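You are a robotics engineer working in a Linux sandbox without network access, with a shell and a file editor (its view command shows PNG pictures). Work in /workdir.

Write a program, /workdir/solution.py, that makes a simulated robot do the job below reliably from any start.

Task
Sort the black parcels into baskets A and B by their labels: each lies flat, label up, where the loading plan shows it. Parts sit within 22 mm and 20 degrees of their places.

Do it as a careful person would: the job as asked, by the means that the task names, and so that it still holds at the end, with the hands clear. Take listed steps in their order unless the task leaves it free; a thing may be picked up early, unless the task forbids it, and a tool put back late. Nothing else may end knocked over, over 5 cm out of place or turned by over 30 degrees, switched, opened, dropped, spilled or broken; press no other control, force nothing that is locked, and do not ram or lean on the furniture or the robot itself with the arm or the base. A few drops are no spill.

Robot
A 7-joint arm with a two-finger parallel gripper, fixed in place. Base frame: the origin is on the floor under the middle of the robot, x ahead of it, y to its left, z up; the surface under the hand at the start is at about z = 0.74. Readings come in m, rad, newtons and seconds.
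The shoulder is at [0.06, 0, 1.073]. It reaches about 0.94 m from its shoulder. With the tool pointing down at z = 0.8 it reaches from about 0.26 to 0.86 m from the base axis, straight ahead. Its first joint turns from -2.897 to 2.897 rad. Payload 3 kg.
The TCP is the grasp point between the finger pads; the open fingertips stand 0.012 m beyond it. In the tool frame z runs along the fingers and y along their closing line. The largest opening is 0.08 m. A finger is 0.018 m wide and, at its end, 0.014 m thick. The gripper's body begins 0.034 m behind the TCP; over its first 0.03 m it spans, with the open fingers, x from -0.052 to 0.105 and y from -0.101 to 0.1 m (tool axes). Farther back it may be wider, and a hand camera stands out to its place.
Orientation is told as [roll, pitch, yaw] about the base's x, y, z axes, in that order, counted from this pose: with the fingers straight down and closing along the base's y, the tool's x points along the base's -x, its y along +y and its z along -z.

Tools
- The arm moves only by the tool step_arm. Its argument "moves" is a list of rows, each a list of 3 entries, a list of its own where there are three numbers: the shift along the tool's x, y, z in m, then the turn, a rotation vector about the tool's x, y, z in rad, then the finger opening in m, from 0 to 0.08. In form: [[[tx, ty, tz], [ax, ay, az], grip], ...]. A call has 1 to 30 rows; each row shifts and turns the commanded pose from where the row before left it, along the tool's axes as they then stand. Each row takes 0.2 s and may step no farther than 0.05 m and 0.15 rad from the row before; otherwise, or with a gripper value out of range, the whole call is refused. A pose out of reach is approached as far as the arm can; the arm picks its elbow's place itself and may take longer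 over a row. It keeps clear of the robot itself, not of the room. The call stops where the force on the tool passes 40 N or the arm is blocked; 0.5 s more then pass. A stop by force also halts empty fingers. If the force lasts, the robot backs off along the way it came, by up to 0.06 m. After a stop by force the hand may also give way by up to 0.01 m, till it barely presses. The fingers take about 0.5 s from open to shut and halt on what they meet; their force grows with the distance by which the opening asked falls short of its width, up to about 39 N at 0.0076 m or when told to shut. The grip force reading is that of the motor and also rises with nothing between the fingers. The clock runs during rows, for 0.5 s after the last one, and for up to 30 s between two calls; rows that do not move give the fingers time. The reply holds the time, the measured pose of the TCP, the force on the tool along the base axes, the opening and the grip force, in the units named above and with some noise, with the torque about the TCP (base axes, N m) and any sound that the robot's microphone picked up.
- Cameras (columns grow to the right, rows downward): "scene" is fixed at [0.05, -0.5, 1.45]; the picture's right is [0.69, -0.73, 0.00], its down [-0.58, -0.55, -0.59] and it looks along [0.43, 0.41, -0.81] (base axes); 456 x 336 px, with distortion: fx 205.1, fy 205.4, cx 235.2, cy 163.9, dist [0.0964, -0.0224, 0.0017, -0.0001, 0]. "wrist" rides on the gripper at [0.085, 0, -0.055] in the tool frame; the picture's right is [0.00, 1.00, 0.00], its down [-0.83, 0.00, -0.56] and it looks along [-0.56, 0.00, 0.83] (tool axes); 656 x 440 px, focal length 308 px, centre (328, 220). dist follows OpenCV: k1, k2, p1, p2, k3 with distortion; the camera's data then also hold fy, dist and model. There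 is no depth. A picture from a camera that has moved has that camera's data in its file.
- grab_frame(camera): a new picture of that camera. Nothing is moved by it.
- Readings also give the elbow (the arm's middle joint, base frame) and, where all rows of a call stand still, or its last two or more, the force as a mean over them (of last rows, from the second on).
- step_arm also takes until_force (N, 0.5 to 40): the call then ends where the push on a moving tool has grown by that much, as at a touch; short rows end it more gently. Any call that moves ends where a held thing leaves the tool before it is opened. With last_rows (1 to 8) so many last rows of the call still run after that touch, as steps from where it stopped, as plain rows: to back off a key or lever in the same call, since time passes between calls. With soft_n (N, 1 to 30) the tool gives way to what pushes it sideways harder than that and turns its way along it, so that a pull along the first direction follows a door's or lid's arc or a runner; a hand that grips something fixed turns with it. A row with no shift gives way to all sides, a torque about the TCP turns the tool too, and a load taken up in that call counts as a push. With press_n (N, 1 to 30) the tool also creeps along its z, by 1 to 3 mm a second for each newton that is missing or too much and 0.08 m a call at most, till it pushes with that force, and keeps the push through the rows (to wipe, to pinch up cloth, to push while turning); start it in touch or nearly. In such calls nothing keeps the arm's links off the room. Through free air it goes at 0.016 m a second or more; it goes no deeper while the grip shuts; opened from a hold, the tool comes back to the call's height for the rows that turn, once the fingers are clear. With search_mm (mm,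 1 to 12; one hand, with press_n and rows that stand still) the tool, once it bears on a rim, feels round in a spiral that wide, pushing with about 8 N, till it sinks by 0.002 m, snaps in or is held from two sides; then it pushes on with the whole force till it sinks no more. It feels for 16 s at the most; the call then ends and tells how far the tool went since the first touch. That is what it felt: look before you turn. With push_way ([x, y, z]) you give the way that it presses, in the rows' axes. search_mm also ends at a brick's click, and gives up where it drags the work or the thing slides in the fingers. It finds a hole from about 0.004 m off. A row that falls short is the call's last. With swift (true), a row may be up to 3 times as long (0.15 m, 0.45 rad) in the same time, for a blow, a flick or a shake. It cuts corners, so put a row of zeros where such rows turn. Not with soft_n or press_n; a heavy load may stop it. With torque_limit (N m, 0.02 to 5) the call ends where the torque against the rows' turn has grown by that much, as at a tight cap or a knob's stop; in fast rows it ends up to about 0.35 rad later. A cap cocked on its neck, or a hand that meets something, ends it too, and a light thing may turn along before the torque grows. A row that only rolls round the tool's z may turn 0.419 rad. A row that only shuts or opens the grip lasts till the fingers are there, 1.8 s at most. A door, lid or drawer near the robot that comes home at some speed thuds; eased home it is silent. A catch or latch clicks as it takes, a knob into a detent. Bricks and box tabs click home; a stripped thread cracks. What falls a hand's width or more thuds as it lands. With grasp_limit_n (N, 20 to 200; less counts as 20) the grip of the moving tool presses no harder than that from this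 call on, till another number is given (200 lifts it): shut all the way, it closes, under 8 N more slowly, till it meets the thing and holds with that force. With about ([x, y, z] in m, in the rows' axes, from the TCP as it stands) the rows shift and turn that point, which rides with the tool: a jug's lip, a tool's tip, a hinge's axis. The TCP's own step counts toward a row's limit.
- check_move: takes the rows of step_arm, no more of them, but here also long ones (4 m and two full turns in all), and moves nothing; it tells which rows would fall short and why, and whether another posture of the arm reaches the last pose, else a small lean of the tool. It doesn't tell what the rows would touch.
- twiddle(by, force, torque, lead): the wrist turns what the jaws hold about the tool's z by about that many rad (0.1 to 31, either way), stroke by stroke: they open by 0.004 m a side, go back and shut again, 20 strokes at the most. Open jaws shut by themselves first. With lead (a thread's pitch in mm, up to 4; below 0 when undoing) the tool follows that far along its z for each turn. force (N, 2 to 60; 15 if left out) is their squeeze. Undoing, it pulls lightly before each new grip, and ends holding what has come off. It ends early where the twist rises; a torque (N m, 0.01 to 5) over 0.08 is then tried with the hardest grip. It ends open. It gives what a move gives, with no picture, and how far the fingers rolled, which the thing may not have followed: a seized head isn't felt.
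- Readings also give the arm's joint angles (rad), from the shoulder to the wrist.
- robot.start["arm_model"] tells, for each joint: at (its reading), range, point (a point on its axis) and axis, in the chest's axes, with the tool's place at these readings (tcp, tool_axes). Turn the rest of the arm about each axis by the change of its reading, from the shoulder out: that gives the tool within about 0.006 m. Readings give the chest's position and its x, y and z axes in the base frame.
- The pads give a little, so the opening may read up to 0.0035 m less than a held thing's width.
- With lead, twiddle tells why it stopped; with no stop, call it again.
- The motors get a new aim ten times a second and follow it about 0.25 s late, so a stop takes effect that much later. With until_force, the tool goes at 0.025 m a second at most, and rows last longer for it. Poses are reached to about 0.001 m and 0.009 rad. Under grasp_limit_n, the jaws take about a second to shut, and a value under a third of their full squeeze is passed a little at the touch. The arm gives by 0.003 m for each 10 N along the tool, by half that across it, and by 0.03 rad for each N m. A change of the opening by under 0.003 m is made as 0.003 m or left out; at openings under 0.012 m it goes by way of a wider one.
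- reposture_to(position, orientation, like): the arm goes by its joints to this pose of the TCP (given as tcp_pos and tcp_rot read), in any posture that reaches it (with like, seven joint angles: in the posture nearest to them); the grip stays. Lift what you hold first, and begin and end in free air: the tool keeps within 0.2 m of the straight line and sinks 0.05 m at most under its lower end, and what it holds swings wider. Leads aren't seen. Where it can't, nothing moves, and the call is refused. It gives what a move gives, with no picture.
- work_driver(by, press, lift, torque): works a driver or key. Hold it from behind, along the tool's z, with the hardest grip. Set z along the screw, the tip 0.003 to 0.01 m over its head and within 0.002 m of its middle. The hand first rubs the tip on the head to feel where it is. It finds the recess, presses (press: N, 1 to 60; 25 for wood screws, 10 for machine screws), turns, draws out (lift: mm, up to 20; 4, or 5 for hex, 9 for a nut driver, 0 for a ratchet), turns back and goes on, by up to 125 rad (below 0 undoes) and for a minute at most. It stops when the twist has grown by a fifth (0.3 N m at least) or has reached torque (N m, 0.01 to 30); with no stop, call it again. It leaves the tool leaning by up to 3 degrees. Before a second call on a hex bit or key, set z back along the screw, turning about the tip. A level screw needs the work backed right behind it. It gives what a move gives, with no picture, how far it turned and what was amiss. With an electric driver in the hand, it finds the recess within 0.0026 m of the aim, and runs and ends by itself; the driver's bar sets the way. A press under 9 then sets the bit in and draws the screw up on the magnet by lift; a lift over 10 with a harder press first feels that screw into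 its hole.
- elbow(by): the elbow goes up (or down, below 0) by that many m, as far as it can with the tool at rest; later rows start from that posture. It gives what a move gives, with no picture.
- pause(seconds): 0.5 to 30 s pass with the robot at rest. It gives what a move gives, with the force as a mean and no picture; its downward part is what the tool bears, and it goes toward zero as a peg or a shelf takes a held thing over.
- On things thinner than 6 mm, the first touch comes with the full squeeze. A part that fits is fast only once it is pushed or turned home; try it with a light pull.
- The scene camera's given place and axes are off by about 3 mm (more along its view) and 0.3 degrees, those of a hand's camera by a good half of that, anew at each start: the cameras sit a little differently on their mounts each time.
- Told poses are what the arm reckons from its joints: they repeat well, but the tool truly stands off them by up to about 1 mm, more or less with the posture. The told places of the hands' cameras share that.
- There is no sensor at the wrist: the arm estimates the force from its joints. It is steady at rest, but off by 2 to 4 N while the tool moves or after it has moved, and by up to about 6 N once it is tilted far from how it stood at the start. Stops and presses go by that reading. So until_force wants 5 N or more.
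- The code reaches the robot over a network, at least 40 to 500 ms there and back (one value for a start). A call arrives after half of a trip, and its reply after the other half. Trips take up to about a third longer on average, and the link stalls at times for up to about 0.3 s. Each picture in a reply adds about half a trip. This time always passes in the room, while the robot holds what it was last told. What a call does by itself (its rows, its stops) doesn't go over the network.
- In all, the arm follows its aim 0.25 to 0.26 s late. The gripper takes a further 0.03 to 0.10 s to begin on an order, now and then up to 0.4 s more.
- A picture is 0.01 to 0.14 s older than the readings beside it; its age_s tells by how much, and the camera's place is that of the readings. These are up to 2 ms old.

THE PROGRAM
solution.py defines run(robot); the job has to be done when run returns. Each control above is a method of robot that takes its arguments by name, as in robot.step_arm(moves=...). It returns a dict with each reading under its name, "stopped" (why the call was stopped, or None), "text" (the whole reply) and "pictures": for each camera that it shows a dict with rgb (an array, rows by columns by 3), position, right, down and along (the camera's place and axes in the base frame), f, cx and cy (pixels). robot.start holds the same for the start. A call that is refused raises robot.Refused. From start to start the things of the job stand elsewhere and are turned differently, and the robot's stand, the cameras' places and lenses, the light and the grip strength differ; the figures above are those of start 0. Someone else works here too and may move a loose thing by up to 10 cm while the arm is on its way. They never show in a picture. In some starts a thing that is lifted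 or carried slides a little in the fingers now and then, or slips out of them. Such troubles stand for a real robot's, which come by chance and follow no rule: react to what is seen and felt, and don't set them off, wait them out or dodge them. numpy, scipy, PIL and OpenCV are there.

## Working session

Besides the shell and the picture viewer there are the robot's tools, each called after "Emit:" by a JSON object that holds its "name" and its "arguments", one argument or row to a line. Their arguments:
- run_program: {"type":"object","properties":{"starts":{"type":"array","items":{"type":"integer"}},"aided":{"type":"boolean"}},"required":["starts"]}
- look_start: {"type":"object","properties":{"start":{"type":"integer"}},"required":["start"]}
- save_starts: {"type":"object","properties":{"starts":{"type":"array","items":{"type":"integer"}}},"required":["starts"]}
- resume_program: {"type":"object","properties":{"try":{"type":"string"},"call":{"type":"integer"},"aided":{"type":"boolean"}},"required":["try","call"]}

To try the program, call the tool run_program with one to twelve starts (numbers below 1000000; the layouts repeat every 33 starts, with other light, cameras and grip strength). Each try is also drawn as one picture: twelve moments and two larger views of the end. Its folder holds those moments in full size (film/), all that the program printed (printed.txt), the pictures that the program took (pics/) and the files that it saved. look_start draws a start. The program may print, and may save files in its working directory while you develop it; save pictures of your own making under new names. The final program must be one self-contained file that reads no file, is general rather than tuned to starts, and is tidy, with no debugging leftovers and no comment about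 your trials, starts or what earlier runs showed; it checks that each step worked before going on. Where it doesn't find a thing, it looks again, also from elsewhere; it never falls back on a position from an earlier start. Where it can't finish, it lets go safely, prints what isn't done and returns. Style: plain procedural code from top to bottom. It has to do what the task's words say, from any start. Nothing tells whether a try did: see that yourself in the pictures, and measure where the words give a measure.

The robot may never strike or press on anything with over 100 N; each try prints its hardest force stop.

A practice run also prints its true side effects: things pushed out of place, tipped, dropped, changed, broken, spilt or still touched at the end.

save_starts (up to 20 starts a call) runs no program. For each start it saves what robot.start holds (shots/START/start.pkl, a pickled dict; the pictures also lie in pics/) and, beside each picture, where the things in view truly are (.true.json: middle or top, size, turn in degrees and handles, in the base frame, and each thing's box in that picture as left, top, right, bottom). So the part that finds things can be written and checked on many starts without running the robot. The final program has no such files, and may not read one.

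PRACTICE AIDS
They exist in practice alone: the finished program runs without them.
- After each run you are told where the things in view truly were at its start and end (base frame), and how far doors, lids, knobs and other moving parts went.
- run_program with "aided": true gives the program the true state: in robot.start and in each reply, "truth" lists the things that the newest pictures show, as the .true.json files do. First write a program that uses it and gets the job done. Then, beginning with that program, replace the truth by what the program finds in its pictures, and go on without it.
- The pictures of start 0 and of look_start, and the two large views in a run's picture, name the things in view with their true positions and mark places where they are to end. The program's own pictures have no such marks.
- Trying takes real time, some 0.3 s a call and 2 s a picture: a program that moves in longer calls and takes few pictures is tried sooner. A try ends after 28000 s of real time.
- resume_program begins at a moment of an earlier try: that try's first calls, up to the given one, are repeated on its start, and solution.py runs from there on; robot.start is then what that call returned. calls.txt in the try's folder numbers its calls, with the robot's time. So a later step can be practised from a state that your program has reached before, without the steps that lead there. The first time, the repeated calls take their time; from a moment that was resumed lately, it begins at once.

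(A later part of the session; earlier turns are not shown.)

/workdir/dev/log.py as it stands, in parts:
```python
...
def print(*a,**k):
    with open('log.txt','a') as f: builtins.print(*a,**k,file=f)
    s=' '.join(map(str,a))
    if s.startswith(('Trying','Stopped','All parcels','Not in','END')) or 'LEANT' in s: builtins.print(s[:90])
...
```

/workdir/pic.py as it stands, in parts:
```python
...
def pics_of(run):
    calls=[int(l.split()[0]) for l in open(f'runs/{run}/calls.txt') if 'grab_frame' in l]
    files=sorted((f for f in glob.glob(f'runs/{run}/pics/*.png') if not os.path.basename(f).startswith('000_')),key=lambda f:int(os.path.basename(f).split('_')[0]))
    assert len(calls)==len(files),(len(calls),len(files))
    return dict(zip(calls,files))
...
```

Emit:
{"name": "run_program", "arguments": {
  "starts": [20,21,22,23,24,25,26,27,28,29,30,31]
}}

```text
start 20: the program ran to its end; ended at 1481 s after 856 calls; force stops 0; side effects: none; picture: runs/033_start20/film.png
truly, at the start (base frame, m): 
truly, at the end (base frame, m): route parcel middle [0.36, 0.485, 0.755], turned -45.0 degrees; route parcel middle [0.427, 0.418, 0.759], turned -45.0 degrees; route parcel middle [0.309, 0.436, 0.756], turned -45.0 degrees; route parcel middle [0.378, 0.369, 0.757], turned -45.0 degrees; route parcel middle [0.261, 0.387, 0.754], turned -45.0 degrees; route parcel middle [0.326, 0.317, 0.758], turned -44.0 degrees; route parcel middle [0.221, 0.349, 0.76], turned -45.0 degrees; route parcel middle [0.532, 0.311, 0.758], turned -45.0 degrees; route parcel middle [0.599, 0.247, 0.757], turned -43.0 degrees; route parcel middle [0.484, 0.263, 0.754], turned -45.0 degrees; route parcel middle [0.563, 0.208, 0.756], turned -44.0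 degrees; route parcel middle [0.434, 0.215, 0.759], turned -44.0 degrees; route parcel middle [0.514, 0.159, 0.755], turned -45.0 degrees; double basket middle [0.411, 0.297, 0.785], turned -45.0 degrees; loading plan middle [0.742, 0.486, 0.873], turned -46.0 degrees
truly, parts that move: brown mailer right inner wall turns from 90 (shut) to 0 (open) degrees: 0 at the start, 0 to 0 on the way, 0 at the end; brown mailer right lid wing turns from 90 (shut) to 0 (open) degrees: 0 at the start, 0 to 0 on the way, 0 at the end
Trying again: the fingers did not close on the parcel.
Trying again: a move ended early (stopped in row 15: the held thing left the tool; the commanded pose is now the measured one).
All parcels are in their places.

start 21: the program ran to its end; ended at 1168 s after 757 calls; force stops 0; side effects: none; picture: runs/033_start21/film.png
truly, at the start (base frame, m): route parcel middle [0.853, 0.038, 0.752], turned -144.0 degrees; route parcel middle [0.149, 0.527, 0.756], turned -47.0 degrees; route parcel middle [0.654, 0.083, 0.753], turned 38.0 degrees; route parcel middle [0.331, 0.776, 0.754], turned -68.0 degrees; route parcel middle [0.647, -0.114, 0.751], turned 167.0 degrees; route parcel middle [0.276, 0.668, 0.755], turned -21.0 degrees; route parcel middle [0.879, 0.271, 0.757], turned 126.0 degrees; route parcel middle [-0.001, 0.534, 0.755], turned 68.0 degrees; route parcel middle [0.058, 0.428, 0.754], turned 18.0 degrees; route parcel middle [0.732, 0.053, 0.75], turned 58.0 degrees; route parcel middle [0.11, 0.642, 0.753], turned 77.0 degrees; route parcel middle [0.248, 0.556, 0.755], turned -31.0 degrees; route parcel middle [0.586, -0.029, 0.752], turned 115.0 degrees; double basket middle [0.41, 0.297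, 0.785], turned -45.0 degrees; loading plan middle [0.684, 0.527, 0.873], turned -49.0 degrees
truly, at the end (base frame, m): route parcel middle [0.357, 0.488, 0.755], turned -45.0 degrees; route parcel middle [0.42, 0.425, 0.759], turned -44.0 degrees; route parcel middle [0.32, 0.447, 0.756], turned -45.0 degrees; route parcel middle [0.375, 0.369, 0.757], turned -45.0 degrees; route parcel middle [0.27, 0.399, 0.754], turned -45.0 degrees; route parcel middle [0.326, 0.32, 0.758], turned -44.0 degrees; route parcel middle [0.219, 0.349, 0.76], turned -46.0 degrees; route parcel middle [0.53, 0.316, 0.758], turned -45.0 degrees; route parcel middle [0.597, 0.253, 0.757], turned -44.0 degrees; route parcel middle [0.484, 0.263, 0.754], turned -45.0 degrees; route parcel middle [0.547, 0.199, 0.756], turned -45.0 degrees; route parcel middle [0.435, 0.215, 0.759], turned -44.0 degrees; route parcel middle [0.499, 0.152, 0.755], turned -45.0 degrees; double basket middle [0.41, 0.297, 0.785], turned -45.0 degrees; loading plan middle [0.684, 0.527, 0.873], turned -49.0 degrees
truly, parts that move: brown mailer right inner wall turns from 90 (shut) to 0 (open) degrees: 0 at the start, 0 to 0 on the way, 0 at the end
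Trying again: the fingers met something on their way to a parcel.
All parcels are in their places.

start 22: the program ran to its end; ended at 1571 s after 991 calls; force stops 0; side effects: none; picture: runs/033_start22/film.png
truly, at the start (base frame, m): route parcel middle [0.885, 0.187, 0.752], turned -151.0 degrees; route parcel middle [0.143, 0.517, 0.756], turned -40.0 degrees; route parcel middle [0.682, 0.054, 0.753], turned 31.0 degrees; route parcel middle [0.411, 0.768, 0.754], turned 112.0 degrees; route parcel middle [0.618, -0.102, 0.751], turned -161.0 degrees; route parcel middle [0.213, 0.692, 0.755], turned -39.0 degrees; route parcel middle [0.699, 0.151, 0.757], turned -52.0 degrees; route parcel middle [0.014, 0.6, 0.755], turned 35.0 degrees; route parcel middle [0.04, 0.47, 0.754], turned 38.0 degrees; route parcel middle [0.798, -0.023, 0.75], turned -116.0 degrees; route parcel middle [0.077, 0.57, 0.753], turned 42.0 degrees; route parcel middle [0.297, 0.609, 0.755], turned 75.0 degrees; route parcel middle [0.558, 0.036, 0.752], turned -137.0 degrees; double basket middle [0.41, 0.297, 0.785], turned -45.0 degrees
truly, at the end (base frame, m): route parcel middle [0.357, 0.485, 0.755], turned -45.0 degrees; route parcel middle [0.424, 0.417, 0.759], turned -45.0 degrees; route parcel middle [0.319, 0.446, 0.756], turned -45.0 degrees; route parcel middle [0.374, 0.367, 0.757], turned -45.0 degrees; route parcel middle [0.272, 0.398, 0.754], turned -45.0 degrees; route parcel middle [0.325, 0.317, 0.758], turned -44.0 degrees; route parcel middle [0.222, 0.348, 0.76], turned -45.0 degrees; route parcel middle [0.531, 0.31, 0.758], turned -45.0 degrees; route parcel middle [0.598, 0.244, 0.757], turned -45.0 degrees; route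 parcel middle [0.48, 0.261, 0.754], turned -45.0 degrees; route parcel middle [0.558, 0.206, 0.756], turned -45.0 degrees; route parcel middle [0.433, 0.213, 0.759], turned -44.0 degrees; route parcel middle [0.505, 0.163, 0.755], turned -45.0 degrees; double basket middle [0.41, 0.297, 0.785], turned -45.0 degrees; loading plan middle [0.656, 0.535, 0.873], turned -48.0 degrees
truly, parts that move: brown mailer right inner wall turns from 90 (shut) to 0 (open) degrees: 0 at the start, 0 to 0 on the way, 0 at the end
Trying again: a move ended early (stopped in row 12: the held thing left the tool; the commanded pose is now the measured one).
Trying again: the fingers did not close on the parcel.
Trying again: a move ended early (stopped in row 4: the held thing left the tool; the commanded pose is now the measured one).
Trying again: a move ended early (stopped in row 6: the held thing left the tool; the commanded pose is now the measured one).
Trying again: a move ended early (stopped in row 8: the held thing left the tool; the commanded pose is now the measured one).
All parcels are in their places.

start 23: the program ran to its end; ended at 1511 s after 877 calls; force stops 0; side effects: none; picture: runs/033_start23/film.png
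truly, at the start (base frame, m): 
truly, at the end (base frame, m): route parcel middle [0.393, 0.52, 0.755], turned -45.0 degrees; route parcel middle [0.46, 0.453, 0.759], turned -44.0 degrees; route parcel middle [0.355, 0.48, 0.756], turned -45.0 degrees; route parcel middle [0.411, 0.404, 0.757], turned -45.0 degrees; route parcel middle [0.307, 0.433, 0.754], turned -45.0 degrees; route parcel middle [0.361, 0.355, 0.758], turned -44.0 degrees; route parcel middle [0.257, 0.382, 0.76], turned -45.0 degrees; route parcel middle [0.567, 0.345, 0.758], turned -45.0 degrees; route parcel middle [0.634, 0.28, 0.757], turned -44.0 degrees; route parcel middle [0.529, 0.308, 0.754], turned -45.0 degrees; route parcel middle [0.594, 0.241, 0.756], turned -44.0 degrees; route parcel middle [0.481, 0.261, 0.759], turned -45.0 degrees; route parcel middle [0.547, 0.193, 0.755], turned -45.0 degrees; double basket middle [0.446, 0.332, 0.785], turned -45.0 degrees; loading plan middle [0.637, 0.56, 0.873], turned -46.0 degrees
truly, parts that move: brown mailer right inner wall turns from 90 (shut) to 0 (open) degrees: 0 at the start, 0 to 0 on the way, 0 at the end
Trying again: the fingers did not close on the parcel.
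All parcels are in their places.

start 24: the program ran to its end; ended at 1149 s after 728 calls; force stops 0; side effects: none; picture: runs/033_start24/film.png
truly, at the start (base frame, m): 
truly, at the end (base frame, m): route parcel middle [0.546, 0.039, 0.755], turned -90.0 degrees; route parcel middle [0.545, -0.054, 0.759], turned -89.0 degrees; route parcel middle [0.477, 0.04, 0.756], turned -90.0 degrees; route parcel middle [0.475, -0.055, 0.757], turned -90.0 degrees; route parcel middle [0.407, 0.038, 0.754], turned -90.0 degrees; route parcel middle [0.405, -0.05, 0.758], turned -89.0 degrees; route parcel middle [0.352, 0.039, 0.76], turned -90.0 degrees; route parcel middle [0.543, -0.206, 0.758], turned -90.0 degrees; route parcel middle [0.547, -0.302, 0.757], turned -89.0 degrees; route parcel middle [0.491, -0.206, 0.754], turned -90.0 degrees; route parcel middle [0.492, -0.3, 0.756], turned -89.0 degrees; route parcel middle [0.422, -0.206, 0.759], turned -90.0 degrees; route parcel middle [0.422, -0.292, 0.755], turned -90.0 degrees; double basket middle [0.45, -0.13, 0.785], turned -90.0 degrees; loading plan middle [0.768, -0.102, 0.873], turned -99.0 degrees
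truly, parts that move: brown mailer right inner wall turns from 90 (shut) to 0 (open) degrees: 0 at the start, 0 to 0 on the way, 0 at the end
All parcels are in their places.

start 25: the program ran to its end; ended at 1316 s after 802 calls; force stops 0; side effects: none; picture: runs/033_start25/film.png
truly, at the start (base frame, m): 
truly, at the end (base frame, m): route parcel middle [0.286, 0.557, 0.755], turned -45.0 degrees; route parcel middle [0.353, 0.488, 0.759], turned -44.0 degrees; route parcel middle [0.248, 0.518, 0.756], turned -45.0 degrees; route parcel middle [0.314, 0.451, 0.757], turned -45.0 degrees; route parcel middle [0.199, 0.469, 0.754], turned -44.0 degrees; route parcel middle [0.267, 0.401, 0.758], turned -45.0 degrees; route parcel middle [0.149, 0.419, 0.76], turned -45.0 degrees; route parcel middle [0.458, 0.383, 0.758], turned -44.0 degrees; route parcel middle [0.527, 0.315, 0.757], turned -44.0 degrees; route parcel middle [0.421, 0.343, 0.754], turned -45.0 degrees; route parcel middle [0.477, 0.267, 0.756], turned -45.0 degrees; route parcel middle [0.373, 0.294, 0.759], turned -45.0 degrees; route parcel middle [0.43, 0.218, 0.755], turned -45.0 degrees; double basket middle [0.339, 0.368, 0.785], turned -45.0 degrees; loading plan middle [0.566, 0.572, 0.873], turned -43.0 degrees
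All parcels are in their places.

start 26: the program ran to its end; ended at 2079 s after 1474 calls; force stops 0; side effects: lot b1 on the floor; picture: runs/033_start26/film.png
truly, at the start (base frame, m): route parcel middle [0.869, 0.047, 0.752], turned 75.0 degrees; route parcel middle [0.176, 0.469, 0.756], turned -71.0 degrees; route parcel middle [0.695, 0.094, 0.753], turned 68.0 degrees; route parcel middle [0.313, 0.727, 0.754], turned 13.0 degrees; route parcel middle [0.722, -0.127, 0.751], turned -22.0 degrees; route parcel middle [0.34, 0.601, 0.755], turned -96.0 degrees; route parcel middle [0.772, 0.072, 0.757], turned -131.0 degrees; route parcel middle [0.022, 0.5, 0.755], turned 121.0 degrees; route parcel middle [0.111, 0.405, 0.754], turned -54.0 degrees; route parcel middle [0.783, -0.067, 0.75], turned -48.0 degrees; route parcel middle [0.16, 0.606, 0.753], turned 52.0 degrees; route parcel middle [0.265, 0.508, 0.755], turned -131.0 degrees; route parcel middle [0.605, -0.037, 0.752], turned -130.0 degrees; double basket middle [0.445, 0.262, 0.785], turned -45.0 degrees; loading plan middle [0.754, 0.442, 0.873], turned -42.0 degrees
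truly, at the end (base frame, m): route parcel middle [0.392, 0.448, 0.755], turned -45.0 degrees; route parcel middle [0.459, 0.381, 0.759], turned -44.0 degrees; route parcel middle [0.353, 0.41, 0.756], turned -45.0 degrees; route parcel middle [0.409, 0.331, 0.757], turned -45.0 degrees; route parcel middle [0.305, 0.361, 0.754], turned -45.0 degrees; route parcel middle [0.361, 0.283, 0.758], turned -44.0 degrees; route parcel middle [0.256, 0.312, 0.76], turned -45.0 degrees; route parcel middle [0.634, 0.208, 0.757], turned -44.0 degrees; route parcel middle [0.528, 0.238, 0.754], turned -44.0 degrees; route parcel middle [0.594, 0.171, 0.756], turned -44.0 degrees; route parcel middle [0.479, 0.189, 0.759], turned -45.0 degrees; route parcel middle [0.546, 0.124, 0.755], turned -44.0 degrees; double basket middle [0.446, 0.261, 0.785], turned -45.0 degrees; loading plan middle [0.754, 0.442, 0.873], turned -42.0 degrees
truly, parts that move: brown mailer right inner wall turns from 90 (shut) to 0 (open) degrees: 0 at the start, 0 to 0 on the way, 0 at the end; brown mailer right lid wing turns from 90 (shut) to 0 (open) degrees: 0 at the start, 0 to 0 on the way, 0 at the end
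Trying again: a move ended early (stopped in row 5: the held thing left the tool; the commanded pose is now the measured one).
Trying again: a move ended early (stopped in row 4: the held thing left the tool; the commanded pose is now the measured one).
Trying again: a move ended early (stopped in row 8: the held thing left the tool; the commanded pose is now the measured one).
Not in place: B1.

start 27: the program ran to its end; ended at 1938 s after 1341 calls; force stops 0; side effects: none; picture: runs/033_start27/film.png
truly, at the start (base frame, m): route parcel middle [0.239, -0.791, 0.752], turned 51.0 degrees; route parcel middle [0.535, -0.001, 0.756], turned -114.0 degrees; route parcel middle [0.17, -0.48, 0.753], turned -26.0 degrees; route parcel middle [0.797, -0.279, 0.754], turned -131.0 degrees; route parcel middle [-0.019, -0.546, 0.751], turned -53.0 degrees; route parcel middle [0.737, -0.216, 0.755], turned 93.0 degrees; route parcel middle [0.343, -0.674, 0.757], turned -99.0 degrees; route parcel middle [0.586, 0.131, 0.755], turned -13.0 degrees; route parcel middle [0.504, 0.08, 0.754], turned -135.0 degrees; route parcel middle [0.087, -0.635, 0.75], turned 177.0 degrees; route parcel middle [0.705, -0.037, 0.753], turned -36.0 degrees; route parcel middle [0.606, -0.061, 0.755], turned -129.0 degrees; route parcel middle [0.081, -0.392, 0.752], turned -33.0 degrees; double basket middle [0.368, -0.269, 0.785], turned -135.0 degrees
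truly, at the end (base frame, m): route parcel middle [0.556, -0.216, 0.755], turned -135.0 degrees; route parcel middle [0.489, -0.284, 0.759], turned -135.0 degrees; route parcel middle [0.517, -0.179, 0.756], turned -135.0 degrees; route parcel middle [0.441, -0.235, 0.757], turned -135.0 degrees; route parcel middle [0.469, -0.128, 0.754], turned -135.0 degrees; route parcel middle [0.389, -0.186, 0.758], turned -134.0 degrees; route parcel middle [0.419, -0.08, 0.76], turned -134.0 degrees; route parcel middle [0.382, -0.391, 0.758], turned -135.0 degrees; route parcel middle [0.319, -0.457, 0.757], turned -134.0 degrees; route parcel middle [0.343, -0.352, 0.754], turned -135.0 degrees; route parcel middle [0.279, -0.418, 0.756], turned -133.0 degrees; route parcel middle [0.296, -0.303, 0.759], turned -135.0 degrees; route parcel middle [0.229, -0.371, 0.755], turned -135.0 degrees; double basket middle [0.368, -0.269, 0.785], turned -135.0 degrees; loading plan middle [0.591, -0.506, 0.873], turned -126.0 degrees
truly, parts that move: brown mailer right inner wall turns from 90 (shut) to 0 (open) degrees: 0 at the start, 0 to 0 on the way, 0 at the end; brown mailer right outer wall turns from 90 (shut) to 0 (open) degrees: -0 at the start, -0 to -0 on the way, -0 at the end; brown mailer right wall top turns from 90 (shut) to 0 (open) degrees: 0 at the start, 0 to 0 on the way, 0 at the end; brown mailer right lid wing turns from 90 (shut) to 0 (open) degrees: 0 at the start, 0 to 0 on the way, 0 at the end; brown mailer right back ear turns from 90 (shut) to 0 (open) degrees: 0 at the start, 0 to 0 on the way, 0 at the end
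Trying again: a move ended early (stopped in row 7: the held thing left the tool; the commanded pose is now the measured one).
Trying again: a move ended early (stopped in row 11: the held thing left the tool; the commanded pose is now the measured one).
Trying again: a move ended early (stopped in row 26: the held thing left the tool; the commanded pose is now the measured one).
Trying again: the parcel met something on its way down.
Trying again: a move ended early (stopped in row 5: the held thing left the tool; the commanded pose is now the measured one).
Trying again: a move ended early (stopped in row 5: the held thing left the tool; the commanded pose is now the measured one).
All parcels are in their places.

start 28: the program ran to its end; ended at 1721 s after 1123 calls; force stops 0; side effects: none; picture: runs/033_start28/film.png
truly, at the start (base frame, m): 
truly, at the end (base frame, m): route parcel middle [0.394, 0.521, 0.755], turned -45.0 degrees; route parcel middle [0.456, 0.458, 0.759], turned -44.0 degrees; route parcel middle [0.357, 0.483, 0.756], turned -46.0 degrees; route parcel middle [0.411, 0.406, 0.757], turned -45.0 degrees; route parcel middle [0.308, 0.433, 0.754], turned -45.0 degrees; route parcel middle [0.357, 0.358, 0.758], turned -45.0 degrees; route parcel middle [0.258, 0.384, 0.76], turned -45.0 degrees; route parcel middle [0.568, 0.346, 0.758], turned -45.0 degrees; route parcel middle [0.633, 0.282, 0.757], turned -44.0 degrees; route parcel middle [0.53, 0.31, 0.754], turned -45.0 degrees; route parcel middle [0.596, 0.242, 0.756], turned -45.0 degrees; route parcel middle [0.481, 0.259, 0.759], turned -45.0 degrees; route parcel middle [0.548, 0.195, 0.755], turned -45.0 degrees; loading plan middle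 [0.634, 0.525, 0.873], turned -46.0 degrees; double basket middle [0.446, 0.332, 0.785], turned -45.0 degrees
truly, parts that move: brown mailer right inner wall turns from 90 (shut) to 0 (open) degrees: 0 at the start, 0 to 0 on the way, 0 at the end
Trying again: a move ended early (stopped in row 22: the held thing left the tool; the commanded pose is now the measured one).
Trying again: a move ended early (stopped in row 4: the held thing left the tool; the commanded pose is now the measured one).
Trying again: a move ended early (stopped in row 5: the held thing left the tool; the commanded pose is now the measured one).
Trying again: a move ended early (stopped in row 5: the held thing left the tool; the commanded pose is now the measured one).
Trying again: a move ended early (stopped in row 3: the held thing left the tool; the commanded pose is now the measured one).
Trying again: a move ended early (stopped in row 10: the held thing left the tool; the commanded pose is now the measured one).
Trying again: a move ended early (stopped in row 7: the held thing left the tool; the commanded pose is now the measured one).
All parcels are in their places.

start 29: the program ran to its end; ended at 1239 s after 788 calls; force stops 0; side effects: none; picture: runs/033_start29/film.png
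truly, at the start (base frame, m): 
truly, at the end (base frame, m): route parcel middle [0.394, 0.522, 0.755], turned -45.0 degrees; route parcel middle [0.46, 0.455, 0.759], turned -44.0 degrees; route parcel middle [0.356, 0.482, 0.756], turned -45.0 degrees; route parcel middle [0.421, 0.417, 0.757], turned -45.0 degrees; route parcel middle [0.307, 0.433, 0.754], turned -45.0 degrees; route parcel middle [0.374, 0.369, 0.758], turned -45.0 degrees; route parcel middle [0.255, 0.386, 0.76], turned -45.0 degrees; route parcel middle [0.565, 0.347, 0.758], turned -45.0 degrees; route parcel middle [0.634, 0.283, 0.757], turned -44.0 degrees; route parcel middle [0.519, 0.296, 0.754], turned -45.0 degrees; route parcel middle [0.595, 0.243, 0.756], turned -44.0 degrees; route parcel middle [0.469, 0.25, 0.759], turned -44.0 degrees; route parcel middle [0.547, 0.196, 0.755], turned -45.0 degrees; double basket middle [0.445, 0.332, 0.785], turned -45.0 degrees; loading plan middle [0.693, 0.593, 0.873], turned -44.0 degrees
truly, parts that move: brown mailer right inner wall turns from 90 (shut) to 0 (open) degrees: 0 at the start, 0 to 0 on the way, 0 at the end
All parcels are in their places.

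start 30: the program ran to its end; ended at 1296 s after 781 calls; force stops 0; side effects: none; picture: runs/033_start30/film.png
truly, at the start (base frame, m): route parcel middle [0.742, -0.422, 0.752], turned 46.0 degrees; route parcel middle [0.414, 0.287, 0.756], turned 13.0 degrees; route parcel middle [0.442, -0.33, 0.753], turned -44.0 degrees; route parcel middle [0.763, 0.377, 0.754], turned -70.0 degrees; route parcel middle [0.355, -0.431, 0.751], turned -51.0 degrees; route parcel middle [0.666, 0.315, 0.755], turned 155.0 degrees; route parcel middle [0.692, -0.329, 0.757], turned 9.0 degrees; route parcel middle [0.319, 0.42, 0.755], turned 164.0 degrees; route parcel middle [0.319, 0.302, 0.754], turned -113.0 degrees; route parcel middle [0.47, -0.46, 0.75], turned 88.0 degrees; route parcel middle [0.573, 0.397, 0.753], turned -15.0 degrees; route parcel middle [0.507, 0.289, 0.755], turned 110.0 degrees; route parcel middle [0.32, -0.338, 0.752], turned 20.0 degrees; double basket middle [0.45, -0.03, 0.785], turned -90.0 degrees; loading plan middle [0.73, 0.035, 0.873], turned -88.0 degrees
truly, at the end (base frame, m): route parcel middle [0.548, 0.143, 0.755], turned -90.0 degrees; route parcel middle [0.548, 0.048, 0.759], turned -89.0 degrees; route parcel middle [0.493, 0.14, 0.756], turned -90.0 degrees; route parcel middle [0.477, 0.048, 0.757], turned -90.0 degrees; route parcel middle [0.425, 0.141, 0.754], turned -90.0 degrees; route parcel middle [0.407, 0.054, 0.758], turned -89.0 degrees; route parcel middle [0.353, 0.142, 0.76], turned -90.0 degrees; route parcel middle [0.548, -0.105, 0.758], turned -89.0 degrees; route parcel middle [0.548, -0.202, 0.757], turned -89.0 degrees; route parcel middle [0.478, -0.103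, 0.754], turned -90.0 degrees; route parcel middle [0.494, -0.198, 0.756], turned -89.0 degrees; route parcel middle [0.409, -0.103, 0.759], turned -89.0 degrees; route parcel middle [0.425, -0.198, 0.755], turned -90.0 degrees; double basket middle [0.451, -0.03, 0.785], turned -90.0 degrees; loading plan middle [0.73, 0.035, 0.873], turned -88.0 degrees
truly, parts that move: brown mailer right inner wall turns from 90 (shut) to 0 (open) degrees: 0 at the start, 0 to 0 on the way, 0 at the end
Trying again: a move ended early (short of its goal).
All parcels are in their places.

start 31: the program ran to its end; ended at 1582 s after 888 calls; force stops 1, the hardest at 40 N; side effects: none; picture: runs/033_start31/film.png
truly, at the start (base frame, m): route parcel middle [0.696, -0.459, 0.752], turned -106.0 degrees; route parcel middle [0.426, 0.36, 0.756], turned -72.0 degrees; route parcel middle [0.455, -0.331, 0.753], turned -20.0 degrees; route parcel middle [0.657, 0.508, 0.754], turned -93.0 degrees; route parcel middle [0.34, -0.403, 0.751], turned 83.0 degrees; route parcel middle [0.624, 0.312, 0.755], turned -2.0 degrees; route parcel middle [0.68, -0.306, 0.757], turned -95.0 degrees; route parcel middle [0.378, 0.511, 0.755], turned -84.0 degrees; route parcel middle [0.314, 0.338, 0.754], turned -30.0 degrees; route parcel middle [0.537, -0.385, 0.75], turned -93.0 degrees; route parcel middle [0.558, 0.443, 0.753], turned 37.0 degrees; route parcel middle [0.509, 0.32, 0.755], turned -82.0 degrees; route parcel middle [0.358, -0.277, 0.752], turned -4.0 degrees; double basket middle [0.45, 0.02, 0.785], turned -90.0 degrees
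truly, at the end (base frame, m): route parcel middle [0.548, 0.189, 0.755], turned -90.0 degrees; route parcel middle [0.547, 0.095, 0.759], turned -89.0 degrees; route parcel middle [0.477, 0.189, 0.756], turned -90.0 degrees; route parcel middle [0.491, 0.096, 0.757], turned -90.0 degrees; route parcel middle [0.408, 0.189, 0.754], turned -90.0 degrees; route parcel middle [0.424, 0.097, 0.758], turned -90.0 degrees; route parcel middle [0.353, 0.189, 0.76], turned -89.0 degrees; route parcel middle [0.548, -0.057, 0.758], turned -90.0 degrees; route parcel middle [0.547, -0.148, 0.757], turned -89.0 degrees; route parcel middle [0.494, -0.056, 0.754], turned -90.0 degrees; route parcel middle [0.493, -0.15, 0.756], turned -89.0 degrees; route parcel middle [0.415, -0.056, 0.759], turned -90.0 degrees; route parcel middle [0.423, -0.149, 0.755], turned -90.0 degrees; double basket middle [0.45, 0.02, 0.785], turned -90.0 degrees; loading plan middle [0.759, 0.024, 0.873], turned -83.0 degrees
truly, parts that move: brown mailer right inner wall turns from 90 (shut) to 0 (open) degrees: 0 at the start, 0 to 0 on the way, 0 at the end; brown mailer right lid wing turns from 90 (shut) to 0 (open) degrees: 0 at the start, 0 to 0 on the way, 0 at the end
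Trying again: a parcel is not where it was.
Trying again: a move ended early (stopped in row 6: the held thing left the tool; the commanded pose is now the measured one).
Trying again: a move ended early (stopped in row 4: the held thing left the tool; the commanded pose is now the measured one).
Trying again: a move ended early (stopped in row 5: the held thing left the tool; the commanded pose is now the measured one).
Trying again: a move ended early (stopped in row 4: the held thing left the tool; the commanded pose is now the measured one).
Trying again: the parcel is no longer held as it was.
Trying again: a move ended early (stopped in row 9: the held thing left the tool; the commanded pose is now the measured one).
Trying again: a move ended early (stopped in row 5: the held thing left the tool; the commanded pose is now the measured one).
Trying again: the parcel is no longer held as it was.
All parcels are in their places.
```

```bash
cd /workdir; ls runs | tail -15; ls runs/033_start26 runs/033_start26/film; ls runs/033_start26/pics | wc -l; cat runs/033_start26/printed.txt; wc -l runs/033_start26/calls.txt
```

```text
032_start151
032_start165
032_start166
033_start20
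033_start21
033_start22
033_start23
033_start24
033_start25
033_start26
033_start27
033_start28
033_start29
033_start30
033_start31
runs/033_start26:
calls.txt
film
film.png
pics
printed.txt
solution.py

runs/033_start26/film:
00_0s.png
01_47s.png
02_96s.png
03_192s.png
04_299s.png
05_469s.png
06_655s.png
07_814s.png
08_1004s.png
09_1374s.png
10_1692s.png
11_2079s.png
630
Trying again: a move ended early (stopped in row 5: the held thing left the tool; the commanded pose is now the measured one).
Trying again: a move ended early (stopped in row 4: the held thing left the tool; the commanded pose is now the measured one).
Trying again: a move ended early (stopped in row 8: the held thing left the tool; the commanded pose is now the measured one).
Not in place: B1.
1474 runs/033_start26/calls.txt
```

View /workdir/runs/033_start26/film.png

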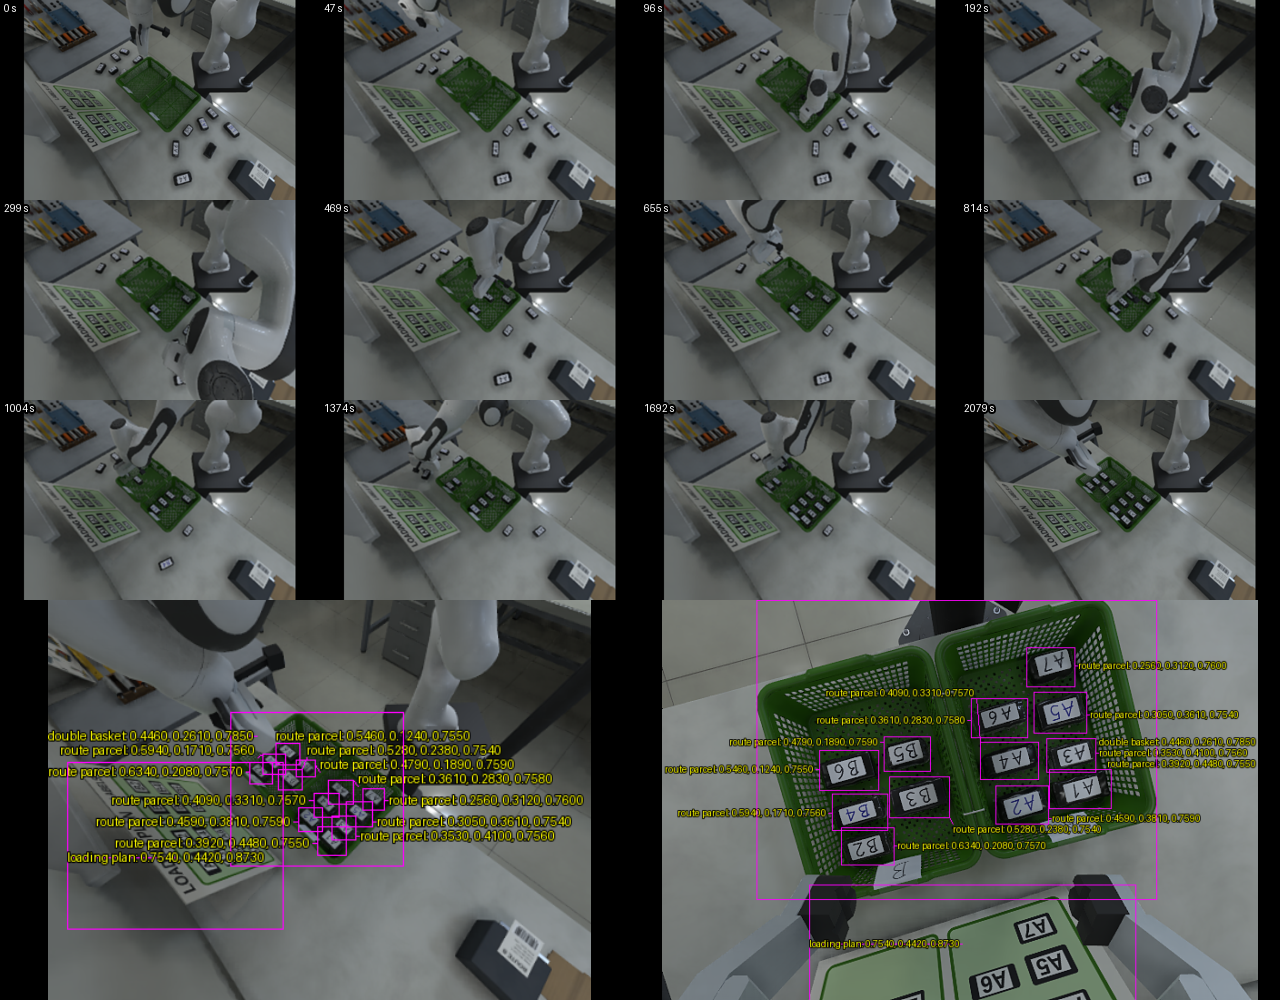

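```bash
cd /workdir; head -5 runs/033_start26/calls.txt | cut -c1-300; grep -n -i -E "left the tool|thud|stopped|sound" runs/033_start26/calls.txt | cut -c1-300 | head -40; ls runs/033_start26/pics | head -10; cat pic.py
```

```text
1 0.1 s grab_frame
2 0.3 s check_move
3 3.0 s step_arm
4 3.1 s grab_frame
5 3.4 s check_move
000_scene.json
000_scene.png
000_wrist.json
000_wrist.png
001_scene.json
001_scene.png
004_wrist.json
004_wrist.png
008_wrist.json
008_wrist.png
import glob,sys,os
def pics_of(run):
    calls=[int(l.split()[0]) for l in open(f'runs/{run}/calls.txt') if 'grab_frame' in l]
    files=sorted((f for f in glob.glob(f'runs/{run}/pics/*.png') if not os.path.basename(f).startswith('000_')),key=lambda f:int(os.path.basename(f).split('_')[0]))
    assert len(calls)==len(files),(len(calls),len(files))
    return dict(zip(calls,files))
if __name__=='__main__':
    from sheet import sheet
    P=pics_of(sys.argv[1]); a,b=int(sys.argv[2]),int(sys.argv[3])
    sel=[(c,f) for c,f in P.items() if a<=c<=b]; print([(c,os.path.basename(f)) for c,f in sel])
    cols=int(sys.argv[4]) if len(sys.argv)>4 else 3
    sheet([f for c,f in sel],'v/a.png',cols,1500//cols if cols>2 else 656)
```

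```bash
cd /workdir; cat src/9*_main*.py; wc -l src/*.py; awk '{print $4}' runs/033_start26/calls.txt | sort | uniq -c
```

```text
# ---------------------------------------------------------------- the job

def persist(job, stage):
    """Does a stage of the preparation, and again from higher up if it goes wrong."""
    for _ in range(2):
        try:
            return stage(job)
        except Mishap as mishap:
            print(f"Trying again: {mishap}.")
            retreat(job)
    return stage(job)


def give_up_on_one(job):
    """Stops waiting for an end row parcel, so that the others can be loaded. Tells whether there was one."""
    placed = [parcel.code for parcel in job.parcels if at_home(job, parcel)]
    missing = [code for code, place in job.places.items()
               if code not in placed + job.given_up and abs(place.v) > END_ROW]
    job.given_up += missing[:1]
    return bool(missing)


def load_baskets(job):
    """Takes step after step until a fresh look at both baskets leaves nothing to do."""
    upset, checked, searches, checks = False, False, 0, 0
    for _ in range(STEPS_PER_PARCEL * len(job.places)):
        step = None
        try:
            if upset:
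                free_hand(job)
                retreat(job)
                upset = False
            unwind(job)
            clear_doubts(job)
            if len(job.parcels) < len(job.places) and searches < 3:
                search(job)
                searches += len(job.parcels) < len(job.places)
            step = choose_step(job)
            dev_step(job, step)  # DEV
            if step is not None:
                checked = False
                job.tried.append(step.poses[0])
                step.action(job, step)
            elif not checked:
                checked, checks = True, checks + 1
                job.tried = [] if checks < 3 else job.tried
                check_baskets(job)
                job.doubts = [parcel.centre for parcel in job.parcels if not in_basket(job, parcel.centre)]
            elif not give_up_on_one(job):
                return
        except Replan:
            print('replan')  # DEV
            set_fingers(job, WIDEST)
        except (Mishap, job.robot.Refused) as mishap:
            print(f"Trying again: {mishap}.")
            upset = True
            if step is not None:
                job.doubts.append(step.parcel.centre)


def run(robot):
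    job = Record(robot=robot, shoulder=np.array([0.06, 0.0, robot.start["chest position"][2]]), opening=WIDEST,
                 basket=None, sides=None, camera_fix=None, board=np.zeros((0, 3)), places={}, table=None,
                 clutter=[], gaps=[], parcels=[], held=None, doubts=[], letdowns=[], tried=[], given_up=[])
    note_reading(job, robot.start)
    dev_start(job)  # DEV
    try:
        persist(job, find_baskets)
        persist(job, read_plan)
        persist(job, survey_table)
        load_baskets(job)
        free_hand(job)
        look_down_on_baskets(job, job.basket)
    except (Mishap, robot.Refused) as mishap:
        print(f"Stopped: {mishap}.")
        set_down_here(job)
    dev_end(job)  # DEV
    done = [parcel.code for parcel in job.parcels if at_home(job, parcel)]
    left = sorted(set(job.places) - set(done))
    print("All parcels are in their places." if done and not left else f"Not in place: {', '.join(left) or 'all'}.")
   76 src/10_head.py
  186 src/20_geom.py
  112 src/30_read.py
  134 src/40_arm.py
  114 src/50_baskets.py
   75 src/55_plan.py
  302 src/60_parcels.py
  125 src/65_room.py
  171 src/68_look.py
  384 src/70_steps.py
  209 src/80_act.py
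   81 src/90_main.py
 1969 total
    408 check_move
    313 grab_frame
      7 reposture_to
    746 step_arm
```

```bash
cd /workdir; python3 - <<'E'
from pic import *
import json
P=pics_of('033_start26')
T={int(l.split()[0]):float(l.split()[1]) for l in open('runs/033_start26/calls.txt')}
sc=[(c,T[c],os.path.basename(f)) for c,f in P.items() if 'scene' in f]
print(sc)
E
```

```text
[(1, 0.1, '001_scene.png')]
```

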